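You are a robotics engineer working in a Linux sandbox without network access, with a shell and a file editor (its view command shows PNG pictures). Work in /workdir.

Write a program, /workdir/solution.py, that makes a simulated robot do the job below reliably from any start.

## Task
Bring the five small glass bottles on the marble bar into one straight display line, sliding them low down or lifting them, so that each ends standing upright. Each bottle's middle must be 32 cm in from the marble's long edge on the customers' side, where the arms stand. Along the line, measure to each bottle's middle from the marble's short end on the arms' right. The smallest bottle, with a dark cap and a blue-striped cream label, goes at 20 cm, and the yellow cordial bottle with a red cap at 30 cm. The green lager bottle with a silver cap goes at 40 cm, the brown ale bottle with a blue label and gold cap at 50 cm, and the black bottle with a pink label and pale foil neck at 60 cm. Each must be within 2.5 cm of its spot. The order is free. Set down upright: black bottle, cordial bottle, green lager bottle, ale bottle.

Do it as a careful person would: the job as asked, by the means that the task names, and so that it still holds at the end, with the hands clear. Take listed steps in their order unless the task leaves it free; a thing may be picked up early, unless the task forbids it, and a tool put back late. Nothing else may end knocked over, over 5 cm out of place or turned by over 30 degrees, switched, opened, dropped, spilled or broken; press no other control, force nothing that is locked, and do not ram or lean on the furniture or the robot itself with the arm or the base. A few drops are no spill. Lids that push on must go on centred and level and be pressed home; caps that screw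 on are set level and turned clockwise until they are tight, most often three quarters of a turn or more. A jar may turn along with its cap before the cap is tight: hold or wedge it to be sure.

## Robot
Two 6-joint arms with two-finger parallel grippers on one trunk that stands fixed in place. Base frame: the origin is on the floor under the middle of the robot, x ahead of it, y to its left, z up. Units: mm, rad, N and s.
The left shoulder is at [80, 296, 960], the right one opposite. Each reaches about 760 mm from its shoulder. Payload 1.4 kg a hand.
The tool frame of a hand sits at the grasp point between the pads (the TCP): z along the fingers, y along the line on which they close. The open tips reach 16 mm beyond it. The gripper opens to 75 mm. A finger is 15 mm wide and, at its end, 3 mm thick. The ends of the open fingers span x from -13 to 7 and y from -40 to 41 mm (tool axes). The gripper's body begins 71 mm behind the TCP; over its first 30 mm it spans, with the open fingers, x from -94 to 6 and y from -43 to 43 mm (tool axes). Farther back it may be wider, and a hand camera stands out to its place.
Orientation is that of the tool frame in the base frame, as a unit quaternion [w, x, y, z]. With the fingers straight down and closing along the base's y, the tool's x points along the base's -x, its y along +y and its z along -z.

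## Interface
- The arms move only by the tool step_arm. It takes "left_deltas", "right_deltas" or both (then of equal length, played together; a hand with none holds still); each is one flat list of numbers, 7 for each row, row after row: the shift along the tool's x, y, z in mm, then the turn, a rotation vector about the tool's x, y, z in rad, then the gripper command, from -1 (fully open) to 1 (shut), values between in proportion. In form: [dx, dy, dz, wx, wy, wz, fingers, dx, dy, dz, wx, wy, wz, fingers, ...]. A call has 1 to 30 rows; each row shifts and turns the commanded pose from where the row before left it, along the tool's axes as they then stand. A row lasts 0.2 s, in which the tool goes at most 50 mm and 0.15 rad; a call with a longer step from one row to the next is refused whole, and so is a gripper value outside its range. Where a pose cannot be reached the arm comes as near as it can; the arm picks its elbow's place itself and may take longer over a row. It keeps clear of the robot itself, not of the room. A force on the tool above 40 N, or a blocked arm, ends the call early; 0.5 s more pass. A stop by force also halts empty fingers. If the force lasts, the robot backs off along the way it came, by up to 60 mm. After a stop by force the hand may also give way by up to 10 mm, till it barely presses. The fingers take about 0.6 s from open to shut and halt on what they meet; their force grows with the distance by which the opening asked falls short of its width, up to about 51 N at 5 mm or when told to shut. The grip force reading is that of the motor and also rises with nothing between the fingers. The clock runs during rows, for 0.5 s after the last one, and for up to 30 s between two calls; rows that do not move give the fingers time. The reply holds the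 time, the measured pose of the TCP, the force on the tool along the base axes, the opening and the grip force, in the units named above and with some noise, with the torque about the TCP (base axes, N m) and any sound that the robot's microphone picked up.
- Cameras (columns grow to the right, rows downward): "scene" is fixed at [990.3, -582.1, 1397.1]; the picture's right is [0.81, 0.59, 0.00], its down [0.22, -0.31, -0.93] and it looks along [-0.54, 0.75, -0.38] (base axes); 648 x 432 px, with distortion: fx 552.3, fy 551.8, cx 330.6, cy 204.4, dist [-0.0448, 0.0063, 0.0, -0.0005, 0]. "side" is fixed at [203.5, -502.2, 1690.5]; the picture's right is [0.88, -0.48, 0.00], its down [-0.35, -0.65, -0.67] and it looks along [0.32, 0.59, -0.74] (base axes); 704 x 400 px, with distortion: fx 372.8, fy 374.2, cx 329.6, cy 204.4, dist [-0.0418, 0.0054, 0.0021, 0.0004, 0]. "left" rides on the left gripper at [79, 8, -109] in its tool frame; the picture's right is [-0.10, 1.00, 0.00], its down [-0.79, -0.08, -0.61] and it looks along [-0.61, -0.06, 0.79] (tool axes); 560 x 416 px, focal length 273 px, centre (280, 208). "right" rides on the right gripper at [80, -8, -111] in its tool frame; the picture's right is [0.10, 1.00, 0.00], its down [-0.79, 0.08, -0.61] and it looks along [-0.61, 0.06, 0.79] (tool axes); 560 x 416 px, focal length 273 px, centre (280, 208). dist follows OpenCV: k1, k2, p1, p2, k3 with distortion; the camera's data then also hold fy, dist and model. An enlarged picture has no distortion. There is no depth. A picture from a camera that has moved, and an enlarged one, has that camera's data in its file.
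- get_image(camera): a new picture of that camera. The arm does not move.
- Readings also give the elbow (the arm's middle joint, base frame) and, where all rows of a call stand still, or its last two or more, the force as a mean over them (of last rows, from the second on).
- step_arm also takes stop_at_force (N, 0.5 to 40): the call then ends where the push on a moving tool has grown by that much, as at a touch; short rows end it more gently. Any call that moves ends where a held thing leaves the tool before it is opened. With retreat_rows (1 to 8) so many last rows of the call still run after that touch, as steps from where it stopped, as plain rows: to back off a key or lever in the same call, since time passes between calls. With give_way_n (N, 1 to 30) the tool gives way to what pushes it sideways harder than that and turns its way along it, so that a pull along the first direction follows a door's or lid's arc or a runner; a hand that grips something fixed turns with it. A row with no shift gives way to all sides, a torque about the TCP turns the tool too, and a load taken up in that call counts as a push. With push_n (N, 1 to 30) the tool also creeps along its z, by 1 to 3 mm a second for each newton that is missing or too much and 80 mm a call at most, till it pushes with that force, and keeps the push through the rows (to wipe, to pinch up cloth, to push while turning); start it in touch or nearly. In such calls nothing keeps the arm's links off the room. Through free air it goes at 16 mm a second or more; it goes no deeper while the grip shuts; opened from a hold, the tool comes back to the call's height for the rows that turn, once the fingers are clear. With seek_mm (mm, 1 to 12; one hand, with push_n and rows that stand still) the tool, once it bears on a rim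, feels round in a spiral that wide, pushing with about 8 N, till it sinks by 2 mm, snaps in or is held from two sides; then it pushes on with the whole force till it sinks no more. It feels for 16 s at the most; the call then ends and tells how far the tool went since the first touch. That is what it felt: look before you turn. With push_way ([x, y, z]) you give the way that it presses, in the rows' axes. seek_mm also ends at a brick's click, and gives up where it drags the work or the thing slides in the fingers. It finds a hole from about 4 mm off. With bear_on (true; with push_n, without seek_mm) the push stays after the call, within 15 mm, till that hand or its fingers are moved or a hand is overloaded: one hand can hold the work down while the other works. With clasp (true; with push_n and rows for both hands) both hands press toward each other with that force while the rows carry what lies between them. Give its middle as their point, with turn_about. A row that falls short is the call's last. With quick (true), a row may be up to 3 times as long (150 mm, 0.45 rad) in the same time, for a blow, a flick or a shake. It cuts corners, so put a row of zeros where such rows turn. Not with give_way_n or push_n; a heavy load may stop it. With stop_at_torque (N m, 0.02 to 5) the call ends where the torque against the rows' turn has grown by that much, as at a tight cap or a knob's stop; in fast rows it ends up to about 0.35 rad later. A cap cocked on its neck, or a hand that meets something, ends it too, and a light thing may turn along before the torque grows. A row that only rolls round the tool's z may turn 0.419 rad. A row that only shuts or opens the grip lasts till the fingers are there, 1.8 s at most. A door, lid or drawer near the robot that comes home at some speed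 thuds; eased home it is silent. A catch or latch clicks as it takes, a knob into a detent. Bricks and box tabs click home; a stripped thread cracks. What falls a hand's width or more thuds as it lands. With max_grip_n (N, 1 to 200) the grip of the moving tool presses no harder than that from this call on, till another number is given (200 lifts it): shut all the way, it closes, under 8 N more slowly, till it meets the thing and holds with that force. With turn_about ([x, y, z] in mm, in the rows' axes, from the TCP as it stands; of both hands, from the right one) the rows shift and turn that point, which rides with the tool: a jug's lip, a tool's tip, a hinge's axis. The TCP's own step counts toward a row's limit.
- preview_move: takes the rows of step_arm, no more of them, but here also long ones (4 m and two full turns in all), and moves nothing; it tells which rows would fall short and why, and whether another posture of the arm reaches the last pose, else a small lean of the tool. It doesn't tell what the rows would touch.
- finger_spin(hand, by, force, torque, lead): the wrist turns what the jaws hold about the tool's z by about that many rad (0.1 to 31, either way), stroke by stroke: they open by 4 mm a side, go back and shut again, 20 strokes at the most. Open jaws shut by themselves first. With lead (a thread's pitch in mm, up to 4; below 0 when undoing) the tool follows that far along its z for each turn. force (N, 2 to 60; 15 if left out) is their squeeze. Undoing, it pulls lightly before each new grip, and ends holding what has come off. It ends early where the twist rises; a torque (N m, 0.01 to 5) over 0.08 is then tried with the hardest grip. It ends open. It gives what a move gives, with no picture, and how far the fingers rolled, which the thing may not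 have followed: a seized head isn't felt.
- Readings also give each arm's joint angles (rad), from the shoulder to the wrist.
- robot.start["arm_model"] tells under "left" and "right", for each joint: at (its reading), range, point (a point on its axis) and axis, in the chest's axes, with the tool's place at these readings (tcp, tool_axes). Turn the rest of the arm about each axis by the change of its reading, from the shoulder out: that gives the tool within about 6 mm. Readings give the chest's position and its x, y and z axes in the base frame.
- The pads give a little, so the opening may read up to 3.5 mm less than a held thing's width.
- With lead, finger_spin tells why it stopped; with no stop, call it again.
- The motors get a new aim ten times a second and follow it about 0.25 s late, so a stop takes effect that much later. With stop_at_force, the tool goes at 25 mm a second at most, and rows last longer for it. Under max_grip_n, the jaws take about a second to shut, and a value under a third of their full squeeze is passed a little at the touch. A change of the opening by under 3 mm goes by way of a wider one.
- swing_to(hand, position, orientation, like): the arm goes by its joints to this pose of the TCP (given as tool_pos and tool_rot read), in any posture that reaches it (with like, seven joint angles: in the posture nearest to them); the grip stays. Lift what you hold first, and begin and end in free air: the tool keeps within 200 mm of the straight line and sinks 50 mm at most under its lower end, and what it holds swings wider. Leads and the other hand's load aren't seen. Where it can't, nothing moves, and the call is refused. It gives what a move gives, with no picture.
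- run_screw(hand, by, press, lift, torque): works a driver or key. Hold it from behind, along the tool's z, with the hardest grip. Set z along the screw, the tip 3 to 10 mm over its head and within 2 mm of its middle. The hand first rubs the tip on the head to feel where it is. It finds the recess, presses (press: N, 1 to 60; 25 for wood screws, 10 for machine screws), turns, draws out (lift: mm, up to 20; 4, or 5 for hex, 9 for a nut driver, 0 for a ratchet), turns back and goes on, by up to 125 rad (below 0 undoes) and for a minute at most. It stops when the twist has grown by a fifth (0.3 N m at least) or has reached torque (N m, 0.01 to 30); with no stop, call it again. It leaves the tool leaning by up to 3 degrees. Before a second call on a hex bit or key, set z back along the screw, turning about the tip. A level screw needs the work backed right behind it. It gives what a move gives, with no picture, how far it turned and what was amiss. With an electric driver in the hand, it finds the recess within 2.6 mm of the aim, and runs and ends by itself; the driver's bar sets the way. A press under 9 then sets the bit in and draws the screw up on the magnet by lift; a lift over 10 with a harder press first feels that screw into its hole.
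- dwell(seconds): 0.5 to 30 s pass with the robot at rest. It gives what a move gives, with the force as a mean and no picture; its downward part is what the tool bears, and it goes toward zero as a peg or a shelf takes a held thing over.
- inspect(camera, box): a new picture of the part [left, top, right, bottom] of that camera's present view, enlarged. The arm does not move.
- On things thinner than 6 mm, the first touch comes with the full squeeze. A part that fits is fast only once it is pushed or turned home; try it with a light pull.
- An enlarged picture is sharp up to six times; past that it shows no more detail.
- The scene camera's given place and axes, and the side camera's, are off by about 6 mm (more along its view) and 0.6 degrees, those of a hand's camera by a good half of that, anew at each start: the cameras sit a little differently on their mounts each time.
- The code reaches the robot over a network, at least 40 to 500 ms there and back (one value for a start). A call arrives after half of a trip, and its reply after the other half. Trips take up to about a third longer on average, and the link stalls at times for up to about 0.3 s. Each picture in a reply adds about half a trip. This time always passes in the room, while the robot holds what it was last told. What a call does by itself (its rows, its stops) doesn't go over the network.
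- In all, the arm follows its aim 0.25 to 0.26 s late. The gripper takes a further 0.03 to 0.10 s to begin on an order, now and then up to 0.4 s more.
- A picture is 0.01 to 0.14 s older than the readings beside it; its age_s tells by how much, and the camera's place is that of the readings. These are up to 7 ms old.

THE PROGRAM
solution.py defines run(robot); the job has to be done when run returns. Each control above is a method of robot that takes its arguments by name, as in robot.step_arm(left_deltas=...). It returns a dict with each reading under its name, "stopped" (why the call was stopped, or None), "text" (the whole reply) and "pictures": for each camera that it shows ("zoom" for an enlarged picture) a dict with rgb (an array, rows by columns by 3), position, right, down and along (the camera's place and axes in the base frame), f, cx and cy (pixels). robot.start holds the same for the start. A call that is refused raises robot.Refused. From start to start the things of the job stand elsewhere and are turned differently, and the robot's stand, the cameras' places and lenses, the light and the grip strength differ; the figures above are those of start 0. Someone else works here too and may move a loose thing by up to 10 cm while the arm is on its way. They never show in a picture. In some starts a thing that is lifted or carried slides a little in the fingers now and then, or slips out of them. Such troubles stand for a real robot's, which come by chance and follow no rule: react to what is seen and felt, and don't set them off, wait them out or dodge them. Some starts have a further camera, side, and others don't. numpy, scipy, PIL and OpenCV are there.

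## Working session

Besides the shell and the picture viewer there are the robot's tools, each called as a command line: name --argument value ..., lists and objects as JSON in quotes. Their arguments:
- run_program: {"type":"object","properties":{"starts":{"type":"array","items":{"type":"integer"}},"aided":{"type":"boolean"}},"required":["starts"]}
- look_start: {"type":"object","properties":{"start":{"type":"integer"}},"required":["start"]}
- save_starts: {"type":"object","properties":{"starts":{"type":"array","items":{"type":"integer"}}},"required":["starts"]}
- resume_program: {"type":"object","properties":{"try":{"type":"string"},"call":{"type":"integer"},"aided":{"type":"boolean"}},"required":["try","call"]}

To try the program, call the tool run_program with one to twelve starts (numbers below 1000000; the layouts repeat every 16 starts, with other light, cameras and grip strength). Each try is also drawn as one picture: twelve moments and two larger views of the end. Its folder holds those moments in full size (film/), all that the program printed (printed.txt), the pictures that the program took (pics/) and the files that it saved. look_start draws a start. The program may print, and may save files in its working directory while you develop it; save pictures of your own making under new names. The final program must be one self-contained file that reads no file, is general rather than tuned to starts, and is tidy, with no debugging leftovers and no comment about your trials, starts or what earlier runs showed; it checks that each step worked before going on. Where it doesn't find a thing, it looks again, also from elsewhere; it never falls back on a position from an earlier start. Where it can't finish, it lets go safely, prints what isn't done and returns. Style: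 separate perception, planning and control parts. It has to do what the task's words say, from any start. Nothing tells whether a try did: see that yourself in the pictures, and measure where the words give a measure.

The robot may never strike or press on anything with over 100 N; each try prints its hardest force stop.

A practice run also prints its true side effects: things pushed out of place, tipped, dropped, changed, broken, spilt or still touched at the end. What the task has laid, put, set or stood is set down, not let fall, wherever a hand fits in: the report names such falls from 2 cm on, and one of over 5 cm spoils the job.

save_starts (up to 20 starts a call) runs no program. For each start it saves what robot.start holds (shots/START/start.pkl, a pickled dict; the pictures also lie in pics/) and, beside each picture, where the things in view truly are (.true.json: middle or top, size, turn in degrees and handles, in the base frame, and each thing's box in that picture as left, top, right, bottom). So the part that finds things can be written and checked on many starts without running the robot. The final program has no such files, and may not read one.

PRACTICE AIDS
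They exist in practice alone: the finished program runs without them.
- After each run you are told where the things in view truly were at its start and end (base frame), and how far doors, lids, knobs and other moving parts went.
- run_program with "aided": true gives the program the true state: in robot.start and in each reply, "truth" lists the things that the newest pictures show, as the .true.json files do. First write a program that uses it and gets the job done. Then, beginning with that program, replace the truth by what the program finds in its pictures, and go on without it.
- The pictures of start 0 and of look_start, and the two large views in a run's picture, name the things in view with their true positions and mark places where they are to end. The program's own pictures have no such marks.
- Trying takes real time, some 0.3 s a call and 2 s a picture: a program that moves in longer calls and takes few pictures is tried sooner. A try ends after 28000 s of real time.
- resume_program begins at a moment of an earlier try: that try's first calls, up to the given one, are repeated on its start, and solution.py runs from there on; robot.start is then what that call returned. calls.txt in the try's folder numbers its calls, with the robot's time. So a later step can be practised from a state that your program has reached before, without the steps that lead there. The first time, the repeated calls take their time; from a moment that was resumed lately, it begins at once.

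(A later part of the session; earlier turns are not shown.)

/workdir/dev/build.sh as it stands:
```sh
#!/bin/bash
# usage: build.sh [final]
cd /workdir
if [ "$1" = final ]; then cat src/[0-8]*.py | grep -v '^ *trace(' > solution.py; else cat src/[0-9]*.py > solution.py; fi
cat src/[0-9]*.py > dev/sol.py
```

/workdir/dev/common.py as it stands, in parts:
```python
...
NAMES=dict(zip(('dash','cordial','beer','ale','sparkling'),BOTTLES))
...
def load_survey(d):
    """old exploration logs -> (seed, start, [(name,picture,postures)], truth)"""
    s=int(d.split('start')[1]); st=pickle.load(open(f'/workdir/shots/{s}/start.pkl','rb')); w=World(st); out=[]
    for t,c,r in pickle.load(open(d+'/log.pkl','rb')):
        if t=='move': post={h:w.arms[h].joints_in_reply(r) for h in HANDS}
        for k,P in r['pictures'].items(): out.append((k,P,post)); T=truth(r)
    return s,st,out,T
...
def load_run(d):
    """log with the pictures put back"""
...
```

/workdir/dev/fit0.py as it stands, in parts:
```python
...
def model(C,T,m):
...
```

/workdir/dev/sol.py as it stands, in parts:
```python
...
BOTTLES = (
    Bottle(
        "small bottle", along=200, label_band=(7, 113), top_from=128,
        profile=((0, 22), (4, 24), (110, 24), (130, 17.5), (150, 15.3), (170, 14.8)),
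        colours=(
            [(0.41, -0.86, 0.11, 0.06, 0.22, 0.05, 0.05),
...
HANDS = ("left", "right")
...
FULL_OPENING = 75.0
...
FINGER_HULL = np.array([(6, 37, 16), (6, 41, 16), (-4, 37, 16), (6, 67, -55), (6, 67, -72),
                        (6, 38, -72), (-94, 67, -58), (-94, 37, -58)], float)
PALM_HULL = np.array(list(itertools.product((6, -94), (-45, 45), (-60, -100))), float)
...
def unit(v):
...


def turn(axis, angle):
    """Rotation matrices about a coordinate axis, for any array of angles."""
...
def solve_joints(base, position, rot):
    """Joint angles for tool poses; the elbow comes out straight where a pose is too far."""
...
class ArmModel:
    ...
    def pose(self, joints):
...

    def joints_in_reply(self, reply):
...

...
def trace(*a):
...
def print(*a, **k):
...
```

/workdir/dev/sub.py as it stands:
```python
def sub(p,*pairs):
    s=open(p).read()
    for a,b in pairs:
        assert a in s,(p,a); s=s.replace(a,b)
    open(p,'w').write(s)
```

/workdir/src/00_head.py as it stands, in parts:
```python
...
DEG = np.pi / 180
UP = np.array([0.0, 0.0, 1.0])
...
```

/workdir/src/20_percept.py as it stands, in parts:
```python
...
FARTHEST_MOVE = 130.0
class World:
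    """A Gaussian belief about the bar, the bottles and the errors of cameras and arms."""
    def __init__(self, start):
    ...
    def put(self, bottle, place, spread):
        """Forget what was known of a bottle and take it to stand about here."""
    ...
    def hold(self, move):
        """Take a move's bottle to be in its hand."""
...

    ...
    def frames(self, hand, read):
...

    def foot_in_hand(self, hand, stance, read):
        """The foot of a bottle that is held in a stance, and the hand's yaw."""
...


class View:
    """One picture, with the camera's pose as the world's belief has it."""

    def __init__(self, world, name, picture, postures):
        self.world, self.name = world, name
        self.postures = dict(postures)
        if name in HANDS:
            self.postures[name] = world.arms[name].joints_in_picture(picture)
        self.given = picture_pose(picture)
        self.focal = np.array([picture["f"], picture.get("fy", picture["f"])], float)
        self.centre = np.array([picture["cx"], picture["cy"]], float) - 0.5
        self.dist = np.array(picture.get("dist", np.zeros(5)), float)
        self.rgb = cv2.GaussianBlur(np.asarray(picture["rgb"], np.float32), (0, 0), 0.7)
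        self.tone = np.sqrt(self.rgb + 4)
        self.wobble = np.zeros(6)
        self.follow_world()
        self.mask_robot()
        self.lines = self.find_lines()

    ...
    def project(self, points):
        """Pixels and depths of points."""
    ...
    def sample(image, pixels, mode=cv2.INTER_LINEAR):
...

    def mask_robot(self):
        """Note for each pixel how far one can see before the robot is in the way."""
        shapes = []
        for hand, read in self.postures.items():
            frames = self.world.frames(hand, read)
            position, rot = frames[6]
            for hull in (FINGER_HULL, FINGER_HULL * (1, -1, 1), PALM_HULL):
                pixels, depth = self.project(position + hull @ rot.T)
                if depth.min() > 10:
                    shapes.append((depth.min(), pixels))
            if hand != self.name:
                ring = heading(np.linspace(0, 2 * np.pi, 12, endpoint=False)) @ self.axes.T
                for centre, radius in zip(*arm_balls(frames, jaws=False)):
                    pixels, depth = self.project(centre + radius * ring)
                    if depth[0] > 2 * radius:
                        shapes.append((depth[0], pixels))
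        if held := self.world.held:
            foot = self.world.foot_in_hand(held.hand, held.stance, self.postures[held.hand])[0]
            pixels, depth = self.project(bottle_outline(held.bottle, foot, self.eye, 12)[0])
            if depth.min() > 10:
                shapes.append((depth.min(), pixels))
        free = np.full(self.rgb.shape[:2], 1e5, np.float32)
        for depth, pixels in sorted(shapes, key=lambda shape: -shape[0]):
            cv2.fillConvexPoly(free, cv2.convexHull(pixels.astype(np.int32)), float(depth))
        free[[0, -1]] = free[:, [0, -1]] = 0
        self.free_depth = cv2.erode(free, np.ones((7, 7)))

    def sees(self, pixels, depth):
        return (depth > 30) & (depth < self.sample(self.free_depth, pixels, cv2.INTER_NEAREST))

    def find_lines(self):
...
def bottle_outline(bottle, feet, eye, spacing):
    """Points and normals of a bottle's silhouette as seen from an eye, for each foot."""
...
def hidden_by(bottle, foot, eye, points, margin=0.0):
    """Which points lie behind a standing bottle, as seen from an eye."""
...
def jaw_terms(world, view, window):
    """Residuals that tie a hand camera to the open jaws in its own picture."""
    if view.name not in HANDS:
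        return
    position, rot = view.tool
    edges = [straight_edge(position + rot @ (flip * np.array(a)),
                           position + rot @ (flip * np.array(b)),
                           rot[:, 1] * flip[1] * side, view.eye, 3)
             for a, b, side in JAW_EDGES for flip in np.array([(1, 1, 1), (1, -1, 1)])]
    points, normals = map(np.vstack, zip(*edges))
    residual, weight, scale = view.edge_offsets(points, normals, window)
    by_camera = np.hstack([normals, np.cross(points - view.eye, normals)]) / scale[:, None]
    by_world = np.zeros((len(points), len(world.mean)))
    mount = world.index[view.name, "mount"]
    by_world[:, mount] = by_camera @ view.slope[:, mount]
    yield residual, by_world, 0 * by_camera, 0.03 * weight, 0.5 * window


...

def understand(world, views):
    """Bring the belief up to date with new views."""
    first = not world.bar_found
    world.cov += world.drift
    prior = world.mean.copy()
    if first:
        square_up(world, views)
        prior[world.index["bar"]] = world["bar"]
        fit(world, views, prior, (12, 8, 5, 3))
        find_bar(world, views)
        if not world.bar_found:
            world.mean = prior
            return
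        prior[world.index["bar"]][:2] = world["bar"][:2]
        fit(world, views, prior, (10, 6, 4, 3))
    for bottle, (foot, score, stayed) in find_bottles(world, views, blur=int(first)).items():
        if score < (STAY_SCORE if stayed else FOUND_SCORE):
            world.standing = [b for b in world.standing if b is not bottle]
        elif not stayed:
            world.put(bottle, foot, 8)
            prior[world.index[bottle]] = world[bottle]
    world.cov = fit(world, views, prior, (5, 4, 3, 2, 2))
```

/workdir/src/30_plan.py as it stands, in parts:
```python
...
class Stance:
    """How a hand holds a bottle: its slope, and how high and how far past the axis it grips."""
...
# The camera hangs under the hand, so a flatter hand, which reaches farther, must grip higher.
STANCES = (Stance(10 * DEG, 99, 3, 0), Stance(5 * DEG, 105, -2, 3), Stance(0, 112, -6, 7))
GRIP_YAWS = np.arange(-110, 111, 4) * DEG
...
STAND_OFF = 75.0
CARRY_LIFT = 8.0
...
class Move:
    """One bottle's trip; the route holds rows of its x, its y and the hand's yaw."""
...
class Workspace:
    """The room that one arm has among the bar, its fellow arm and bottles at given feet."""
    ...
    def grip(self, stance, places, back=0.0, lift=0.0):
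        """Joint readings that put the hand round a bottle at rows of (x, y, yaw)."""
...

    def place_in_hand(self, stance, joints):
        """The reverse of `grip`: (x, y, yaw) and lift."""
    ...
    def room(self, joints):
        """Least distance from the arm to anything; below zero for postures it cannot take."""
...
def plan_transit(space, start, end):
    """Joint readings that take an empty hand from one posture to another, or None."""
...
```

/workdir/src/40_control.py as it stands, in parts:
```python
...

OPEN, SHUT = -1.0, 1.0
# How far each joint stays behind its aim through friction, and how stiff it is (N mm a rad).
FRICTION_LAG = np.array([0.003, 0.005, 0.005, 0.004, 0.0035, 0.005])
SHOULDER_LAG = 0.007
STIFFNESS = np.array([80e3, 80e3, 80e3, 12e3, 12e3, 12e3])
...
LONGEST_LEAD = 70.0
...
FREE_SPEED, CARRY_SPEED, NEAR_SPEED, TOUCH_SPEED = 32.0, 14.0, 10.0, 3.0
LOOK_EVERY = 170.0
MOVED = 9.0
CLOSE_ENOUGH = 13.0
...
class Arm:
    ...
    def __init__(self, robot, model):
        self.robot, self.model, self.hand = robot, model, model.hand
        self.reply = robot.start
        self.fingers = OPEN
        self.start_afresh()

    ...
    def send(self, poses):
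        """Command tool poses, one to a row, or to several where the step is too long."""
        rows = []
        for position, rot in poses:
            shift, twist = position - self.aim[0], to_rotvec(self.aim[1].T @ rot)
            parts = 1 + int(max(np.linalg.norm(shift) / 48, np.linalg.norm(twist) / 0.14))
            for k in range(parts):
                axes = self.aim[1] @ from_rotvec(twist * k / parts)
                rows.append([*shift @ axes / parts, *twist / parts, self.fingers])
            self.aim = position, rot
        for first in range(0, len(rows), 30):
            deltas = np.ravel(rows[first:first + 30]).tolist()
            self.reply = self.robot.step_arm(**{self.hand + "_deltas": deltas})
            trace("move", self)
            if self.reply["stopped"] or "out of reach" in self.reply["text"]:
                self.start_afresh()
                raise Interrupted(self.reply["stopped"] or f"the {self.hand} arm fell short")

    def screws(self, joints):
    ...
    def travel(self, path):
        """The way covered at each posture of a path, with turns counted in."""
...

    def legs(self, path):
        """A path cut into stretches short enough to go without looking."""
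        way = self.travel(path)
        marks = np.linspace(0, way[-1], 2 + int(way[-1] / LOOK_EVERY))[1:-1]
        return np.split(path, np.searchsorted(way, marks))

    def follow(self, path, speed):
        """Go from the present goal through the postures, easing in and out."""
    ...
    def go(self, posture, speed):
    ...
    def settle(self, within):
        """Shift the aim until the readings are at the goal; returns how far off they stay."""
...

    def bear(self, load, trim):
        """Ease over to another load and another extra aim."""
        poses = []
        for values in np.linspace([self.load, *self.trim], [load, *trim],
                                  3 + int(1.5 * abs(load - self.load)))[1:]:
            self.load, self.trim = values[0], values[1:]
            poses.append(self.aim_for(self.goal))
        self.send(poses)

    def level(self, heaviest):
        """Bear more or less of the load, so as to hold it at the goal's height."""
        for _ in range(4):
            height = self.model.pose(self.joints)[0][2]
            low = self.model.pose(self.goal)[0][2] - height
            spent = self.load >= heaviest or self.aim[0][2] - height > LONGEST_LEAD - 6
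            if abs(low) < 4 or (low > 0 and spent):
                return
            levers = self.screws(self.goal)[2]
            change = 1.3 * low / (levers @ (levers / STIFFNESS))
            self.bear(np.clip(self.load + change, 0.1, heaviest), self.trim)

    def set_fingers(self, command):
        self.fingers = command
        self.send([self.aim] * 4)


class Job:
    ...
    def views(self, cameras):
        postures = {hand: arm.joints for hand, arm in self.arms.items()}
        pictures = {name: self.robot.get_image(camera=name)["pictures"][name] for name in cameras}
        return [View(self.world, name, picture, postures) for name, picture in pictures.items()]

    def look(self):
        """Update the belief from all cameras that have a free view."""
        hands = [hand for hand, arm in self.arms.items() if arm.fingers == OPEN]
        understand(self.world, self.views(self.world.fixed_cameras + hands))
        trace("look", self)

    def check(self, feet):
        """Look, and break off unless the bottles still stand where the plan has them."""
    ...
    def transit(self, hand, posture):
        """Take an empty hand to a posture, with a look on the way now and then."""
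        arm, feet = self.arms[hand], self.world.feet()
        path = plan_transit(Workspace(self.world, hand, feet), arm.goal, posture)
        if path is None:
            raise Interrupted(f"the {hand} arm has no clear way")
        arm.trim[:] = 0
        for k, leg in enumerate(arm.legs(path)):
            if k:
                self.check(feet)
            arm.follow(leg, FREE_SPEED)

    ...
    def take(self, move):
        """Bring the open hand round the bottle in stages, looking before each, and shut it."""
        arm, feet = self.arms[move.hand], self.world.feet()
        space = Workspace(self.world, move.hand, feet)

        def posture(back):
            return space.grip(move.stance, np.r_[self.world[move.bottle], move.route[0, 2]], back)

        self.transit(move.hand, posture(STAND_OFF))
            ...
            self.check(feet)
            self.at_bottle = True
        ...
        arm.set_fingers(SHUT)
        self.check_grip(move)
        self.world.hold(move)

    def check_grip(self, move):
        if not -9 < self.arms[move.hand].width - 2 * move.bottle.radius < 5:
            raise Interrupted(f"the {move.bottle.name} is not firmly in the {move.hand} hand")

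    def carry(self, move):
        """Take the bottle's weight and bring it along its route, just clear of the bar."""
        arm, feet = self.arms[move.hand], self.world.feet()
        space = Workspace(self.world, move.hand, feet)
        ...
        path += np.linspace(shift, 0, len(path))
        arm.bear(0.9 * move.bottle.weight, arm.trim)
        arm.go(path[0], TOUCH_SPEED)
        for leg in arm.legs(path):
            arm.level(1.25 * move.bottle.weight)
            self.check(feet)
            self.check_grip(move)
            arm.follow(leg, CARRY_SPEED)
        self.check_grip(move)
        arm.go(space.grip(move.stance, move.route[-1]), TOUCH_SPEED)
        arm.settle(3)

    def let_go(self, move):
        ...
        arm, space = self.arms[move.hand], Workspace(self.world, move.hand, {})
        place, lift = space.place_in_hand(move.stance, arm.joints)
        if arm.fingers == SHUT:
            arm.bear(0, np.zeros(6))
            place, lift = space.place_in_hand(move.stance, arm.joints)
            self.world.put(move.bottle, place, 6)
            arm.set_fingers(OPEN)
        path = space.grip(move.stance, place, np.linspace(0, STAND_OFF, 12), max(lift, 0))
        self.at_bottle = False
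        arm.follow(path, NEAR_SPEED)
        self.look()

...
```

View /workdir/dev/m1.png

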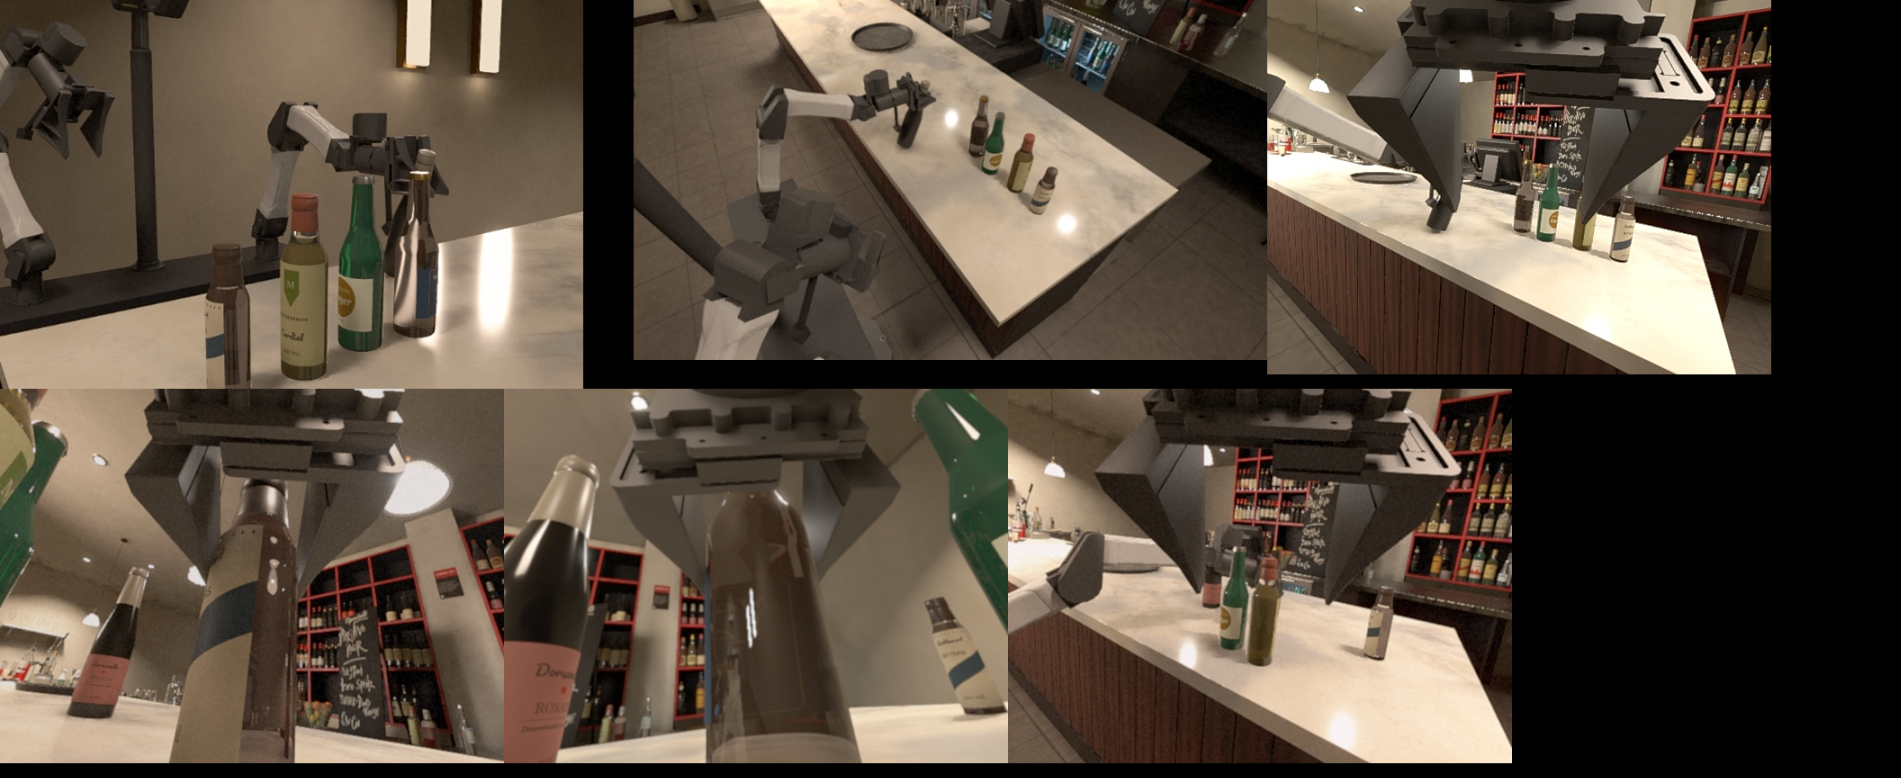

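```bash
cd /workdir && python3 - <<'E'
import sys; sys.path.insert(0,'dev')
from sub import sub
sub('src/20_percept.py',
('''    def __init__(self, world, name, picture, postures):
        self.world, self.name = world, name
''','''    def __init__(self, world, name, picture, postures, widths):
        self.world, self.name, self.widths = world, name, widths
'''),
('''            for hull in (FINGER_HULL, FINGER_HULL * (1, -1, 1), PALM_HULL):
''','''            finger = FINGER_HULL - (0, (FULL_OPENING - self.widths[hand]) / 2, 0)
            for hull in (finger, finger * (1, -1, 1), PALM_HULL):
'''),
('''    if view.name not in HANDS:
        return
''','''    if view.widths.get(view.name, 0) < FULL_OPENING - 1:
        return
'''),
('''def understand(''','''def find_lean(world, views):
    """How far a held bottle that rests on the bar leans away from the hand, and its foot."""
    bottle, hand, stance = world.held.bottle, world.held.hand, world.held.stance
    position, rot = next(view.tool for view in views if view.name == hand)
    ahead = unit(np.cross(rot[:, 1], UP))
    lean, depth, side = map(np.ravel, np.meshgrid(np.arange(-27, 27.1, 1.5) * DEG,
                                                  np.arange(-16.0, 42, 2), (-1, 0, 1)))
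    axes = np.stack([ahead, rot[:, 1], np.cross(ahead, rot[:, 1])], 1) @ turn(1, lean)
    gripped = position - np.outer(depth, ahead) + np.outer(side, rot[:, 1])
    drop = gripped[:, 2] - world.top - bottle.radius * np.abs(np.sin(lean))
    feet = gripped - axes[..., 2] * (drop / axes[:, 2, 2])[:, None]
    score = -0.1 * np.abs(lean) - 0.001 * np.abs(depth - stance.depth)
    for view in views:
        eyes = (view.eye - feet)[:, None] @ axes
        rim, normals = bottle_outline(bottle, -eyes[:, 0], np.zeros(3), 8)
        rim = feet[:, None] + (rim + eyes) @ np.swapaxes(axes, 1, 2)
        pixels, distance = view.project(rim)
        across = view.project(rim + normals @ np.swapaxes(axes, 1, 2))[0] - pixels
        across = 1.5 * unit(across + np.float32(1e-6))
        step = view.sample(view.tone, pixels + across) - view.sample(view.tone, pixels - across)
        seen = view.sees(pixels, distance, view.past_robot)
        for other in world.standing:
            seen &= ~hidden_by(other, world.foot(other), view.eye, rim, 3)
        score += ((np.tanh(np.linalg.norm(step, axis=-1) / 4) - 0.25) * seen).mean(1)
    return lean[score.argmax()], feet[score.argmax()]


def understand('''),
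('''        if held := self.world.held:
            foot = self.world.foot_in_hand(held.hand, held.stance, self.postures[held.hand])[0]
            pixels, depth = self.project(bottle_outline(held.bottle, foot, self.eye, 12)[0])
            if depth.min() > 10:
                shapes.append((depth.min(), pixels))
        free = np.full(self.rgb.shape[:2], 1e5, np.float32)
''','''        self.past_robot = self.free_depth = self.depth_map(shapes)
        if held := self.world.held:
            foot = self.world.foot_in_hand(held.hand, held.stance, self.postures[held.hand])[0]
            pixels, depth = self.project(bottle_outline(held.bottle, foot, self.eye, 12)[0])
            if depth.min() > 10:
                self.free_depth = self.depth_map(shapes + [(depth.min(), pixels)])

    def depth_map(self, shapes):
        free = np.full(self.rgb.shape[:2], 1e5, np.float32)
'''),
('''        self.free_depth = cv2.erode(free, np.ones((7, 7)))

    def sees(self, pixels, depth):
        return (depth > 30) & (depth < self.sample(self.free_depth, pixels, cv2.INTER_NEAREST))
''','''        return cv2.erode(free, np.ones((7, 7)))

    def sees(self, pixels, depth, free=None):
        free = self.free_depth if free is None else free
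        return (depth > 30) & (depth < self.sample(free, pixels, cv2.INTER_NEAREST))
'''),
('before the robot is in the way','before the robot or its load is in the way'))
sub('src/30_plan.py',('''STANCES = (Stance(10 * DEG, 99, 3, 0), Stance(5 * DEG, 105, -2, 3), Stance(0, 112, -6, 7))''',
'''STANCES = (Stance(10 * DEG, 99, 3, 0), Stance(5 * DEG, 105, -2, 3), Stance(0, 112, -6, 7),
           Stance(0, 112, -10, 16))'''))
sub('src/40_control.py',
('LOOK_EVERY = 170.0\n','LOOK_EVERY = 200.0\nFEEL_EVERY = 24.0\nUPRIGHT = 5 * DEG\n'),
('''    def legs(self, path):
        """A path cut into stretches short enough to go without looking."""
        way = self.travel(path)
        marks = np.linspace(0, way[-1], 2 + int(way[-1] / LOOK_EVERY))[1:-1]
        return np.split(path, np.searchsorted(way, marks))
''','''    def legs(self, path, length):
        """A path cut into equal stretches of about a length at most."""
        way = self.travel(path)
        marks = np.linspace(0, way[-1], 2 + int(way[-1] / length))[1:-1]
        return np.split(path, np.unique(np.searchsorted(way, marks)))
'''),
('''    def level(self, heaviest):
        """Bear more or less of the load, so as to hold it at the goal's height."""
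        for _ in range(4):
            height = self.model.pose(self.joints)[0][2]
            low = self.model.pose(self.goal)[0][2] - height
            spent = self.load >= heaviest or self.aim[0][2] - height > LONGEST_LEAD - 6
            if abs(low) < 4 or (low > 0 and spent):
                return
            levers = self.screws(self.goal)[2]
            change = 1.3 * low / (levers @ (levers / STIFFNESS))
            self.bear(np.clip(self.load + change, 0.1, heaviest), self.trim)
''','''    def level(self, weight):
        """From the next row on, bear more or less, so as to come to the goal's height."""
        low = (self.model.pose(self.goal)[0] - self.model.pose(self.joints)[0])[2]
        levers = self.screws(self.goal)[2]
        change = 0.6 * low / (levers @ (levers / STIFFNESS))
        self.load = np.clip(self.load + change, 0.7 * weight, 1.15 * weight)

    def go_slack(self):
        """Stop bearing and pushing, and stay where the hand is."""
        poses = np.linspace(solve_joints(self.model.base, *self.aim), self.joints, 10)[1:]
        self.send([self.model.pose(joints) for joints in poses])
        self.goal, self.drag, self.trim, self.load = poses[-1], np.zeros(6), np.zeros(6), 0.0
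'''),
('''    def bear(self, load, trim):
        """Ease over to another load and another extra aim."""
        poses = []
        for values in np.linspace([self.load, *self.trim], [load, *trim],
                                  3 + int(1.5 * abs(load - self.load)))[1:]:
            self.load, self.trim = values[0], values[1:]
''','''    def bear(self, load):
        """Take up a load gently."""
        poses = []
        for self.load in np.linspace(0, load, 10)[1:]:
'''),
('''    def set_fingers(self, command):
        self.fingers = command
''','''    def set_fingers(self, command, squeeze=FIRM):
        self.fingers, self.squeeze = command, squeeze
'''),
('''        self.fingers = OPEN
''','''        self.fingers, self.squeeze = OPEN, FIRM
'''),
('OPEN, SHUT = -1.0, 1.0\n','OPEN, SHUT = -1.0, 1.0\nFIRM, LIGHT = 200, 10\n'),
('step_arm(**{self.hand + "_deltas": deltas})','step_arm(max_grip_n=self.squeeze,\n                                             **{self.hand + "_deltas": deltas})'),
('''        pictures = {name: self.robot.get_image(camera=name)["pictures"][name] for name in cameras}
        return [View(self.world, name, picture, postures) for name, picture in pictures.items()]
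''','''        widths = {hand: arm.width for hand, arm in self.arms.items()}
        pictures = {name: self.robot.get_image(camera=name)["pictures"][name] for name in cameras}
        return [View(self.world, name, pictures[name], postures, widths) for name in cameras]
'''),
('''        """Update the belief from all cameras that have a free view."""
        hands = [hand for hand, arm in self.arms.items() if arm.fingers == OPEN]
        understand(self.world, self.views(self.world.fixed_cameras + hands))
        trace("look", self)
''','''        """Update the belief from all cameras."""
        views = self.views([*self.world.fixed_cameras, *HANDS])
        understand(self.world, views)
        trace("look", self)
        return views
'''),
('''        path = plan_transit(Workspace(self.world, hand, feet), arm.goal, posture)
''','''        space = Workspace(self.world, hand, feet)
        path = plan_transit(space, arm.goal, posture)
'''),
('''        for k, leg in enumerate(arm.legs(path)):
            if k:
''','''        for k, leg in enumerate(arm.legs(path, LOOK_EVERY)):
            if k and space.room(leg).min() < FARTHEST_MOVE:
'''),
('''        self.check_grip(move)
        self.world.hold(move)

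    def check_grip(self, move):
        if not -9 < self.arms[move.hand].width - 2 * move.bottle.radius < 5:
''','''        self.world.hold(move)
        self.check_grip(move)

    def check_grip(self, move):
        """A bottle that has slid shows in the opening, or in a hand that has sprung up."""
        arm = self.arms[move.hand]
        lift = self.world.foot_in_hand(move.hand, move.stance, arm.joints)[0][2] - self.world.top
        if not -5.5 < arm.width - 2 * move.bottle.radius < 3 or lift > CARRY_LIFT + 12:
'''),
('''        arm.bear(0.9 * move.bottle.weight, arm.trim)
        arm.go(path[0], TOUCH_SPEED)
        for leg in arm.legs(path):
            arm.level(1.25 * move.bottle.weight)
            self.check(feet)
            self.check_grip(move)
            arm.follow(leg, CARRY_SPEED)
        self.check_grip(move)
        arm.go(space.grip(move.stance, move.route[-1]), TOUCH_SPEED)
        arm.settle(3)
''','''        arm.bear(0.9 * move.bottle.weight)
        arm.go(path[0], TOUCH_SPEED)
        for k, leg in enumerate(arm.legs(path, FEEL_EVERY)):
            if k % int(LOOK_EVERY / FEEL_EVERY) == 0:
                self.check(feet)
                arm.send([arm.aim])
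            self.check_grip(move)
            arm.level(move.bottle.weight)
            arm.follow(leg, CARRY_SPEED)
        self.check_grip(move)
        arm.go(space.grip(move.stance, move.route[-1]), TOUCH_SPEED)

    def stand_upright(self, move):
        """Shift a loose grip until the bottle in it is seen not to lean; returns its foot."""
        arm = self.arms[move.hand]
        for tries_left in range(4, -1, -1):
            lean, foot = find_lean(self.world, self.look())
            trace("note", "lean", lean / DEG, foot)
            if abs(lean) < UPRIGHT or not tries_left:
                return foot
            position, rot = arm.model.pose(arm.goal)
            back = np.clip(np.tan(lean) * (position[2] - self.world.top), -30, 30)
            position = position - back * unit(rot[:, 2] * (1, 1, 0))
            arm.set_fingers(SHUT, LIGHT)
            arm.go(solve_joints(arm.model.base, position, rot), TOUCH_SPEED)
'''),
('''        place, lift = space.place_in_hand(move.stance, arm.joints)
        if arm.fingers == SHUT:
            arm.bear(0, np.zeros(6))
            place, lift = space.place_in_hand(move.stance, arm.joints)
            self.world.put(move.bottle, place, 6)
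            arm.set_fingers(OPEN)
''','''        if self.world.held:
            arm.go_slack()
            foot = self.world.foot_in_hand(move.hand, move.stance, arm.joints)[0]
            if arm.width > move.bottle.radius / 2:
                foot = self.stand_upright(move)
            self.world.put(move.bottle, foot, 6)
        if arm.width < FULL_OPENING - 2:
            arm.set_fingers(OPEN)
        place, lift = space.place_in_hand(move.stance, arm.joints)
'''),
('''        path = space.grip(move.stance, place, np.linspace(0, STAND_OFF, 12), max(lift, 0))
''','''        path = space.grip(move.stance, place, np.linspace(0, STAND_OFF, 12), max(lift, 0))
        path += np.linspace(arm.goal - path[0], 0, len(path))
'''))
s=open('dev/common.py').read().replace("out.append((k,P,post))","out.append((k,P,post,dict(left=75,right=75)))"); open('dev/common.py','w').write(s)
E
dev/build.sh; cat >> dev/common.py <<'E'
def replay(d):
    """yields (index in log, world before the look, [(name,pic,postures,widths)], look entry, calls)"""
    L=load_run(d); st=L[0][4]; w=World(st); post={h:w.arms[h].joints_in_reply(st) for h in HANDS}; wid=dict(left=75,right=75); pics=[]; calls=[]; T={}; mv=None
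    for i,e in enumerate(L):
        if e[0]=='call':
            c=e; r=e[4]
            for t in r.get('truth',[]):
                if 'sealed' in t['name']: T[NAMES[t['name'].split()[1]]]=t
            if e[2]=='get_image': pics+=[(k,p,dict(post),dict(wid)) for k,p in r['pictures'].items()]
        elif e[0]=='arm': post[e[1]]=e[7]; wid[e[1]]=c[4][e[1]+'_width']
        elif e[0] in('order','chosen') and e[1]: m=e[1][0]; mv=Move(BOTTLES[m[0]],m[1],STANCES[m[2]],m[3],0,m[4])
        elif e[0]=='look':
            held=mv if min(wid.values())<70 else None
            def after(w=w,e=e,held=held): w.mean=e[1].copy(); w.cov=e[2].astype(float); w.standing=[BOTTLES[k] for k in e[3]]; w.bar_found=True; w.held=held
            w.held=held
            if held: w.standing=[b for b in w.standing if b is not held.bottle]
            yield c,w,pics,after,T
            after(); pics=[]
E
cat > dev/t4.py <<'E'
from common import *
for d in sorted(glob.glob('runs/'+sys.argv[1])):
    for c,w,pics,after,T in replay(d):
        if w.held and 'stand_upright' in c[5]:
            after(); V=[View(w,*p) for p in pics]; t=time.time(); l,f=find_lean(w,V); t=time.time()-t
            l1,f1=find_lean(w,[v for v in V if v.name==w.held.hand])
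            tr=T.get(w.held.bottle,{})
            print(d[5:],c[1],w.held.bottle.name,'lean %.1f own %.1f'%(l/DEG,l1/DEG),f.round(),tr.get('centre'),tr.get('tilt'),'%.1fs'%t)
E
python3 - <<'E'
import sys; sys.path.insert(0,'dev')
from common import *
for c,w,pics,after,T in replay('runs/017_start7'):
    if c[1]==297:
        after(); V=[View(w,*p) for p in pics]; V[0].name='left'; V[0].tool=w.frames('left',pics[0][2]['left'])[6]; t=time.time(); l,f=find_lean(w,V); print(l/DEG,f,time.time()-t)
E
```

```text
22.5 [563.64 265.68 955.68] 0.5211131572723389
```

```bash
cd /workdir && ls src dev && wc -l src/* && cat src/40_control.py
```

```text
dev:
build.sh
calib.py
colours.pkl
common.py
ex1.py
ex2.py
ex3.py
fit0.py
fit1.py
fit2.py
fit3.py
gmm.py
kin0.py
lg.py
m1.png
m2.png
m3.png
mkbottles.py
mont.py
poses.pkl
pv.py
r2.py
rect.py
samples.pkl
sol.py
sub.py
t1.py
t2.py
t3.py
t4.py
tab.py

src:
00_head.py
05_bottles.py
10_geom.py
20_percept.py
30_plan.py
40_control.py
90_debug.py
   68 src/00_head.py
   74 src/05_bottles.py
  152 src/10_geom.py
  622 src/20_percept.py
  240 src/30_plan.py
  343 src/40_control.py
   38 src/90_debug.py
 1537 total
# ======================================================================================
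# Control
# ======================================================================================

OPEN, SHUT = -1.0, 1.0
FIRM, LIGHT = 200, 10
# How far each joint stays behind its aim through friction, and how stiff it is (N mm a rad).
FRICTION_LAG = np.array([0.003, 0.005, 0.005, 0.004, 0.0035, 0.005])
SHOULDER_LAG = 0.007
STIFFNESS = np.array([80e3, 80e3, 80e3, 12e3, 12e3, 12e3])
# The robot takes an arm for blocked when it ends much farther than this from its aim.
LONGEST_LEAD = 70.0
# Speeds in mm a row.
FREE_SPEED, CARRY_SPEED, NEAR_SPEED, TOUCH_SPEED = 32.0, 14.0, 10.0, 3.0
LOOK_EVERY = 200.0
FEEL_EVERY = 24.0
UPRIGHT = 5 * DEG
MOVED = 9.0
CLOSE_ENOUGH = 13.0
MOST_ROUNDS = 25
FIRST_SURVEY = ((-0.3, -0.35, 1.25, 1.45, -0.6, -0.5), LOOKOUT)
WIDE_SURVEY = ((-0.6, -0.3, 1.2, 1.45, -0.8, -0.7), (-0.3, -0.5, 1.41, 1.5, 0, 0),
               (0.7, -0.3, 1.2, 1.45, 0.5, 0.45), LOOKOUT)


class Interrupted(Exception):
    """A step did not go as planned."""


class Arm:
    """Drives one soft arm so that its readings, not just its aims, follow a path of postures."""

    def __init__(self, robot, model):
        self.robot, self.model, self.hand = robot, model, model.hand
        self.reply = robot.start
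        self.fingers, self.squeeze = OPEN, FIRM
        self.start_afresh()

    def start_afresh(self):
        """Take the measured pose as the commanded one, as the robot does after a stop."""
        self.goal = self.joints
        self.aim = self.model.pose(self.goal)
        self.drag, self.trim, self.load = np.zeros(6), np.zeros(6), 0.0

    @property
    def joints(self):
        return self.model.joints_in_reply(self.reply)

    @property
    def width(self):
        return self.reply[self.hand + "_width"]

    def send(self, poses):
        """Command tool poses, one to a row, or to several where the step is too long."""
        rows = []
        for position, rot in poses:
            shift, twist = position - self.aim[0], to_rotvec(self.aim[1].T @ rot)
            parts = 1 + int(max(np.linalg.norm(shift) / 48, np.linalg.norm(twist) / 0.14))
            for k in range(parts):
                axes = self.aim[1] @ from_rotvec(twist * k / parts)
                rows.append([*shift @ axes / parts, *twist / parts, self.fingers])
            self.aim = position, rot
        for first in range(0, len(rows), 30):
            deltas = np.ravel(rows[first:first + 30]).tolist()
            self.reply = self.robot.step_arm(max_grip_n=self.squeeze,
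                                             **{self.hand + "_deltas": deltas})
            trace("move", self)
            if self.reply["stopped"] or "out of reach" in self.reply["text"]:
                self.start_afresh()
                raise Interrupted(self.reply["stopped"] or f"the {self.hand} arm fell short")

    def screws(self, joints):
        frames = link_frames(self.model.base, joints)
        return joint_screws(frames, frames[6][0])

    def aim_for(self, goal):
        """The pose to command so that, friction and load allowed for, the arm reads a posture.

        Where bearing the whole load would take too long a lead, the bar is left the rest.
        """
        self.drag = np.clip(self.drag + (goal - self.goal) / 0.0015, -1, 1)
        self.goal = goal
        joints = goal + self.trim + self.drag * FRICTION_LAG
        joints[1] += self.drag[1] * SHOULDER_LAG * abs(World.levers(goal)[0])
        if self.load:
            levers = self.screws(goal)[2]
            lead = self.model.pose(joints)[0][2] - self.model.pose(goal)[0][2] + CARRY_LIFT
            bearable = (LONGEST_LEAD - lead) / (levers @ (levers / STIFFNESS))
            joints += min(self.load, bearable) * levers / STIFFNESS
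        joints[2] = max(joints[2], ELBOW_STRAIGHT)
        return self.model.pose(np.clip(joints, self.model.low, self.model.high))

    def travel(self, path):
        """The way covered at each posture of a path, with turns counted in."""
        position, rot = self.model.pose(path)
        twist = np.linalg.norm(to_rotvec(np.swapaxes(rot[:-1], 1, 2) @ rot[1:]), axis=1)
        steps = np.maximum(np.linalg.norm(np.diff(position, axis=0), axis=1), 300 * twist)
        return np.r_[0, np.cumsum(steps + 1e-6)]

    def legs(self, path, length):
        """A path cut into equal stretches of about a length at most."""
        way = self.travel(path)
        marks = np.linspace(0, way[-1], 2 + int(way[-1] / length))[1:-1]
        return np.split(path, np.unique(np.searchsorted(way, marks)))

    def follow(self, path, speed):
        """Go from the present goal through the postures, easing in and out."""
        path = np.vstack([self.goal, path])
        way = self.travel(path)
        count = int(way[-1] / speed) + (3 if way[-1] > speed else 1)
        pace = np.minimum(np.minimum(np.arange(count) + 1, np.arange(count, 0, -1)), 3)
        marks = way[-1] * np.cumsum(pace) / pace.sum()
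        goals = np.transpose([np.interp(marks, way, angles) for angles in path.T])
        self.send([self.aim_for(goal) for goal in goals])

    def go(self, posture, speed):
        self.follow(np.linspace(self.goal, posture, 20)[1:], speed)

    def settle(self, within):
        """Shift the aim until the readings are at the goal; returns how far off they stay."""
        scale = np.array([1, 1, 0.5, 100, 100, 100])
        for tries_left in range(5, -1, -1):
            (position, rot), wanted = self.model.pose(self.joints), self.model.pose(self.goal)
            error = np.r_[wanted[0] - position, to_rotvec(wanted[1] @ rot.T)]
            slope = self.screws(self.joints)
            if self.load:
                sag = slope @ (slope[2] / STIFFNESS)
                error -= sag * error[2] / sag[2]
            slope *= scale[:, None]
            step = np.linalg.solve(slope.T @ slope + 25 ** 2 * np.eye(6), slope.T @ (error * scale))
            off = np.abs(slope @ step).max()
            if off < within or not tries_left:
                return off
            self.trim = np.clip(self.trim + 0.7 * step, -0.025, 0.025)
            self.drag = np.clip(self.drag + step / 0.004, -1, 1)
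            self.send([self.aim_for(self.goal)] * 2)

    def bear(self, load):
        """Take up a load gently."""
        poses = []
        for self.load in np.linspace(0, load, 10)[1:]:
            poses.append(self.aim_for(self.goal))
        self.send(poses)

    def level(self, weight):
        """From the next row on, bear more or less, so as to come to the goal's height."""
        low = (self.model.pose(self.goal)[0] - self.model.pose(self.joints)[0])[2]
        levers = self.screws(self.goal)[2]
        change = 0.6 * low / (levers @ (levers / STIFFNESS))
        self.load = np.clip(self.load + change, 0.7 * weight, 1.15 * weight)

    def go_slack(self):
        """Stop bearing and pushing, and stay where the hand is."""
        poses = np.linspace(solve_joints(self.model.base, *self.aim), self.joints, 10)[1:]
        self.send([self.model.pose(joints) for joints in poses])
        self.goal, self.drag, self.trim, self.load = poses[-1], np.zeros(6), np.zeros(6), 0.0

    def set_fingers(self, command, squeeze=FIRM):
        self.fingers, self.squeeze = command, squeeze
        self.send([self.aim] * 4)


class Job:
    """Looks, plans and moves until every bottle is seen standing on its spot."""

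    def __init__(self, robot):
        self.robot, self.world = robot, World(robot.start)
        self.arms = {hand: Arm(robot, self.world.arms[hand]) for hand in HANDS}
        self.allowed_miss = dict.fromkeys(BOTTLES, CLOSE_ENOUGH)
        self.at_bottle = False

    def views(self, cameras):
        postures = {hand: arm.joints for hand, arm in self.arms.items()}
        widths = {hand: arm.width for hand, arm in self.arms.items()}
        pictures = {name: self.robot.get_image(camera=name)["pictures"][name] for name in cameras}
        return [View(self.world, name, pictures[name], postures, widths) for name in cameras]

    def look(self):
        """Update the belief from all cameras."""
        views = self.views([*self.world.fixed_cameras, *HANDS])
        understand(self.world, views)
        trace("look", self)
        return views

    def check(self, feet):
        """Look, and break off unless the bottles still stand where the plan has them."""
        self.look()
        now = self.world.feet()
        for bottle in feet | now:
            if np.linalg.norm(now.get(bottle, np.inf) - feet.get(bottle, np.inf)) > MOVED:
                raise Interrupted(f"the {bottle.name} is no longer where it was")

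    def raise_arms(self):
        """Bring both hands up from beside the bar, first drawing them back from its edge."""
        for arm in self.arms.values():
            position, rot = arm.aim
            rise = max(BAR_HEIGHT + 55 - position[2], 0)
            if rise:
                steps = np.linspace((-30, 0, min(rise, 10)), (-30, 0, rise), 6)
                arm.follow(solve_joints(arm.model.base, position + steps, rot), FREE_SPEED)
            arm.go((arm.goal[0], *LOOKOUT[1:]), FREE_SPEED)

    def survey(self, postures):
        """Look the bar over with each hand from several postures."""
        for hand in HANDS:
            self.withdraw(hand)
        views = self.views(self.world.fixed_cameras)
        for hand, arm in self.arms.items():
            for posture in postures:
                arm.go(arm.model.sided(posture), FREE_SPEED)
                views += self.views([hand])
        understand(self.world, views)
        trace("look", self)

    def transit(self, hand, posture):
        """Take an empty hand to a posture, with a look on the way now and then."""
        arm, feet = self.arms[hand], self.world.feet()
        space = Workspace(self.world, hand, feet)
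        path = plan_transit(space, arm.goal, posture)
        if path is None:
            raise Interrupted(f"the {hand} arm has no clear way")
        arm.trim[:] = 0
        for k, leg in enumerate(arm.legs(path, LOOK_EVERY)):
            if k and space.room(leg).min() < FARTHEST_MOVE:
                self.check(feet)
            arm.follow(leg, FREE_SPEED)

    def withdraw(self, hand):
        posture = lookout(self.world, hand)
        if np.abs(self.arms[hand].goal - posture)[1:].max() < 0.1:
            self.arms[hand].go(posture, FREE_SPEED)
        else:
            self.transit(hand, posture)

    def take(self, move):
        """Bring the open hand round the bottle in stages, looking before each, and shut it."""
        arm, feet = self.arms[move.hand], self.world.feet()
        space = Workspace(self.world, move.hand, feet)

        def posture(back):
            return space.grip(move.stance, np.r_[self.world[move.bottle], move.route[0, 2]], back)

        self.transit(move.hand, posture(STAND_OFF))
        for far, near in ((STAND_OFF, STAND_OFF / 2), (STAND_OFF / 2, 0)):
            self.check(feet)
            self.at_bottle = True
            arm.follow(posture(np.linspace(far, near, 8)), NEAR_SPEED)
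            if arm.settle(1.7) > 5:
                raise Interrupted(f"the {move.hand} hand does not get to the {move.bottle.name}")
        arm.set_fingers(SHUT)
        self.world.hold(move)
        self.check_grip(move)

    def check_grip(self, move):
        """A bottle that has slid shows in the opening, or in a hand that has sprung up."""
        arm = self.arms[move.hand]
        lift = self.world.foot_in_hand(move.hand, move.stance, arm.joints)[0][2] - self.world.top
        if not -5.5 < arm.width - 2 * move.bottle.radius < 3 or lift > CARRY_LIFT + 12:
            raise Interrupted(f"the {move.bottle.name} is not firmly in the {move.hand} hand")

    def carry(self, move):
        """Take the bottle's weight and bring it along its route, just clear of the bar."""
        arm, feet = self.arms[move.hand], self.world.feet()
        space = Workspace(self.world, move.hand, feet)
        path = space.grip(move.stance, move.route, lift=CARRY_LIFT)
        shift = arm.goal - space.grip(move.stance, move.route[0])
        path += np.linspace(shift, 0, len(path))
        arm.bear(0.9 * move.bottle.weight)
        arm.go(path[0], TOUCH_SPEED)
        for k, leg in enumerate(arm.legs(path, FEEL_EVERY)):
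            if k % int(LOOK_EVERY / FEEL_EVERY) == 0:
                self.check(feet)
                arm.send([arm.aim])
            self.check_grip(move)
            arm.level(move.bottle.weight)
            arm.follow(leg, CARRY_SPEED)
        self.check_grip(move)
        arm.go(space.grip(move.stance, move.route[-1]), TOUCH_SPEED)

    def stand_upright(self, move):
        """Shift a loose grip until the bottle in it is seen not to lean; returns its foot."""
        arm = self.arms[move.hand]
        for tries_left in range(4, -1, -1):
            lean, foot = find_lean(self.world, self.look())
            trace("note", "lean", lean / DEG, foot)
            if abs(lean) < UPRIGHT or not tries_left:
                return foot
            position, rot = arm.model.pose(arm.goal)
            back = np.clip(np.tan(lean) * (position[2] - self.world.top), -30, 30)
            position = position - back * unit(rot[:, 2] * (1, 1, 0))
            arm.set_fingers(SHUT, LIGHT)
            arm.go(solve_joints(arm.model.base, position, rot), TOUCH_SPEED)

    def let_go(self, move):
        """Give what the hand holds over to the bar, open the hand and draw it straight back."""
        arm, space = self.arms[move.hand], Workspace(self.world, move.hand, {})
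        if self.world.held:
            arm.go_slack()
            foot = self.world.foot_in_hand(move.hand, move.stance, arm.joints)[0]
            if arm.width > move.bottle.radius / 2:
                foot = self.stand_upright(move)
            self.world.put(move.bottle, foot, 6)
        if arm.width < FULL_OPENING - 2:
            arm.set_fingers(OPEN)
        place, lift = space.place_in_hand(move.stance, arm.joints)
        path = space.grip(move.stance, place, np.linspace(0, STAND_OFF, 12), max(lift, 0))
        path += np.linspace(arm.goal - path[0], 0, len(path))
        self.at_bottle = False
        arm.follow(path, NEAR_SPEED)
        self.look()

    def todo(self):
        return [b for b in self.world.standing if self.world.miss(b) > self.allowed_miss[b]]

    def run(self):
        self.raise_arms()
        self.survey(FIRST_SURVEY)
        move = None
        for _ in range(MOST_ROUNDS):
            try:
                if self.at_bottle:
                    self.let_go(move)
                if len(self.world.standing) < len(BOTTLES):
                    self.survey(WIDE_SURVEY)
                move = self.todo() and plan_next(self.world, self.todo())
                if not move:
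                    break
                self.withdraw(other_hand(move.hand))
                self.take(move)
                self.carry(move)
                self.let_go(move)
                self.allowed_miss[move.bottle] = np.clip(move.shortfall + 5, CLOSE_ENOUGH, TOLERANCE)
                self.withdraw(move.hand)
                self.look()
            except Interrupted as why:
                print(f"Starting over: {why}.")
        for hand in HANDS:
            self.withdraw(hand)
        print([round(self.world.miss(b)) for b in self.world.standing])


def run(robot):
    Job(robot).run()
```

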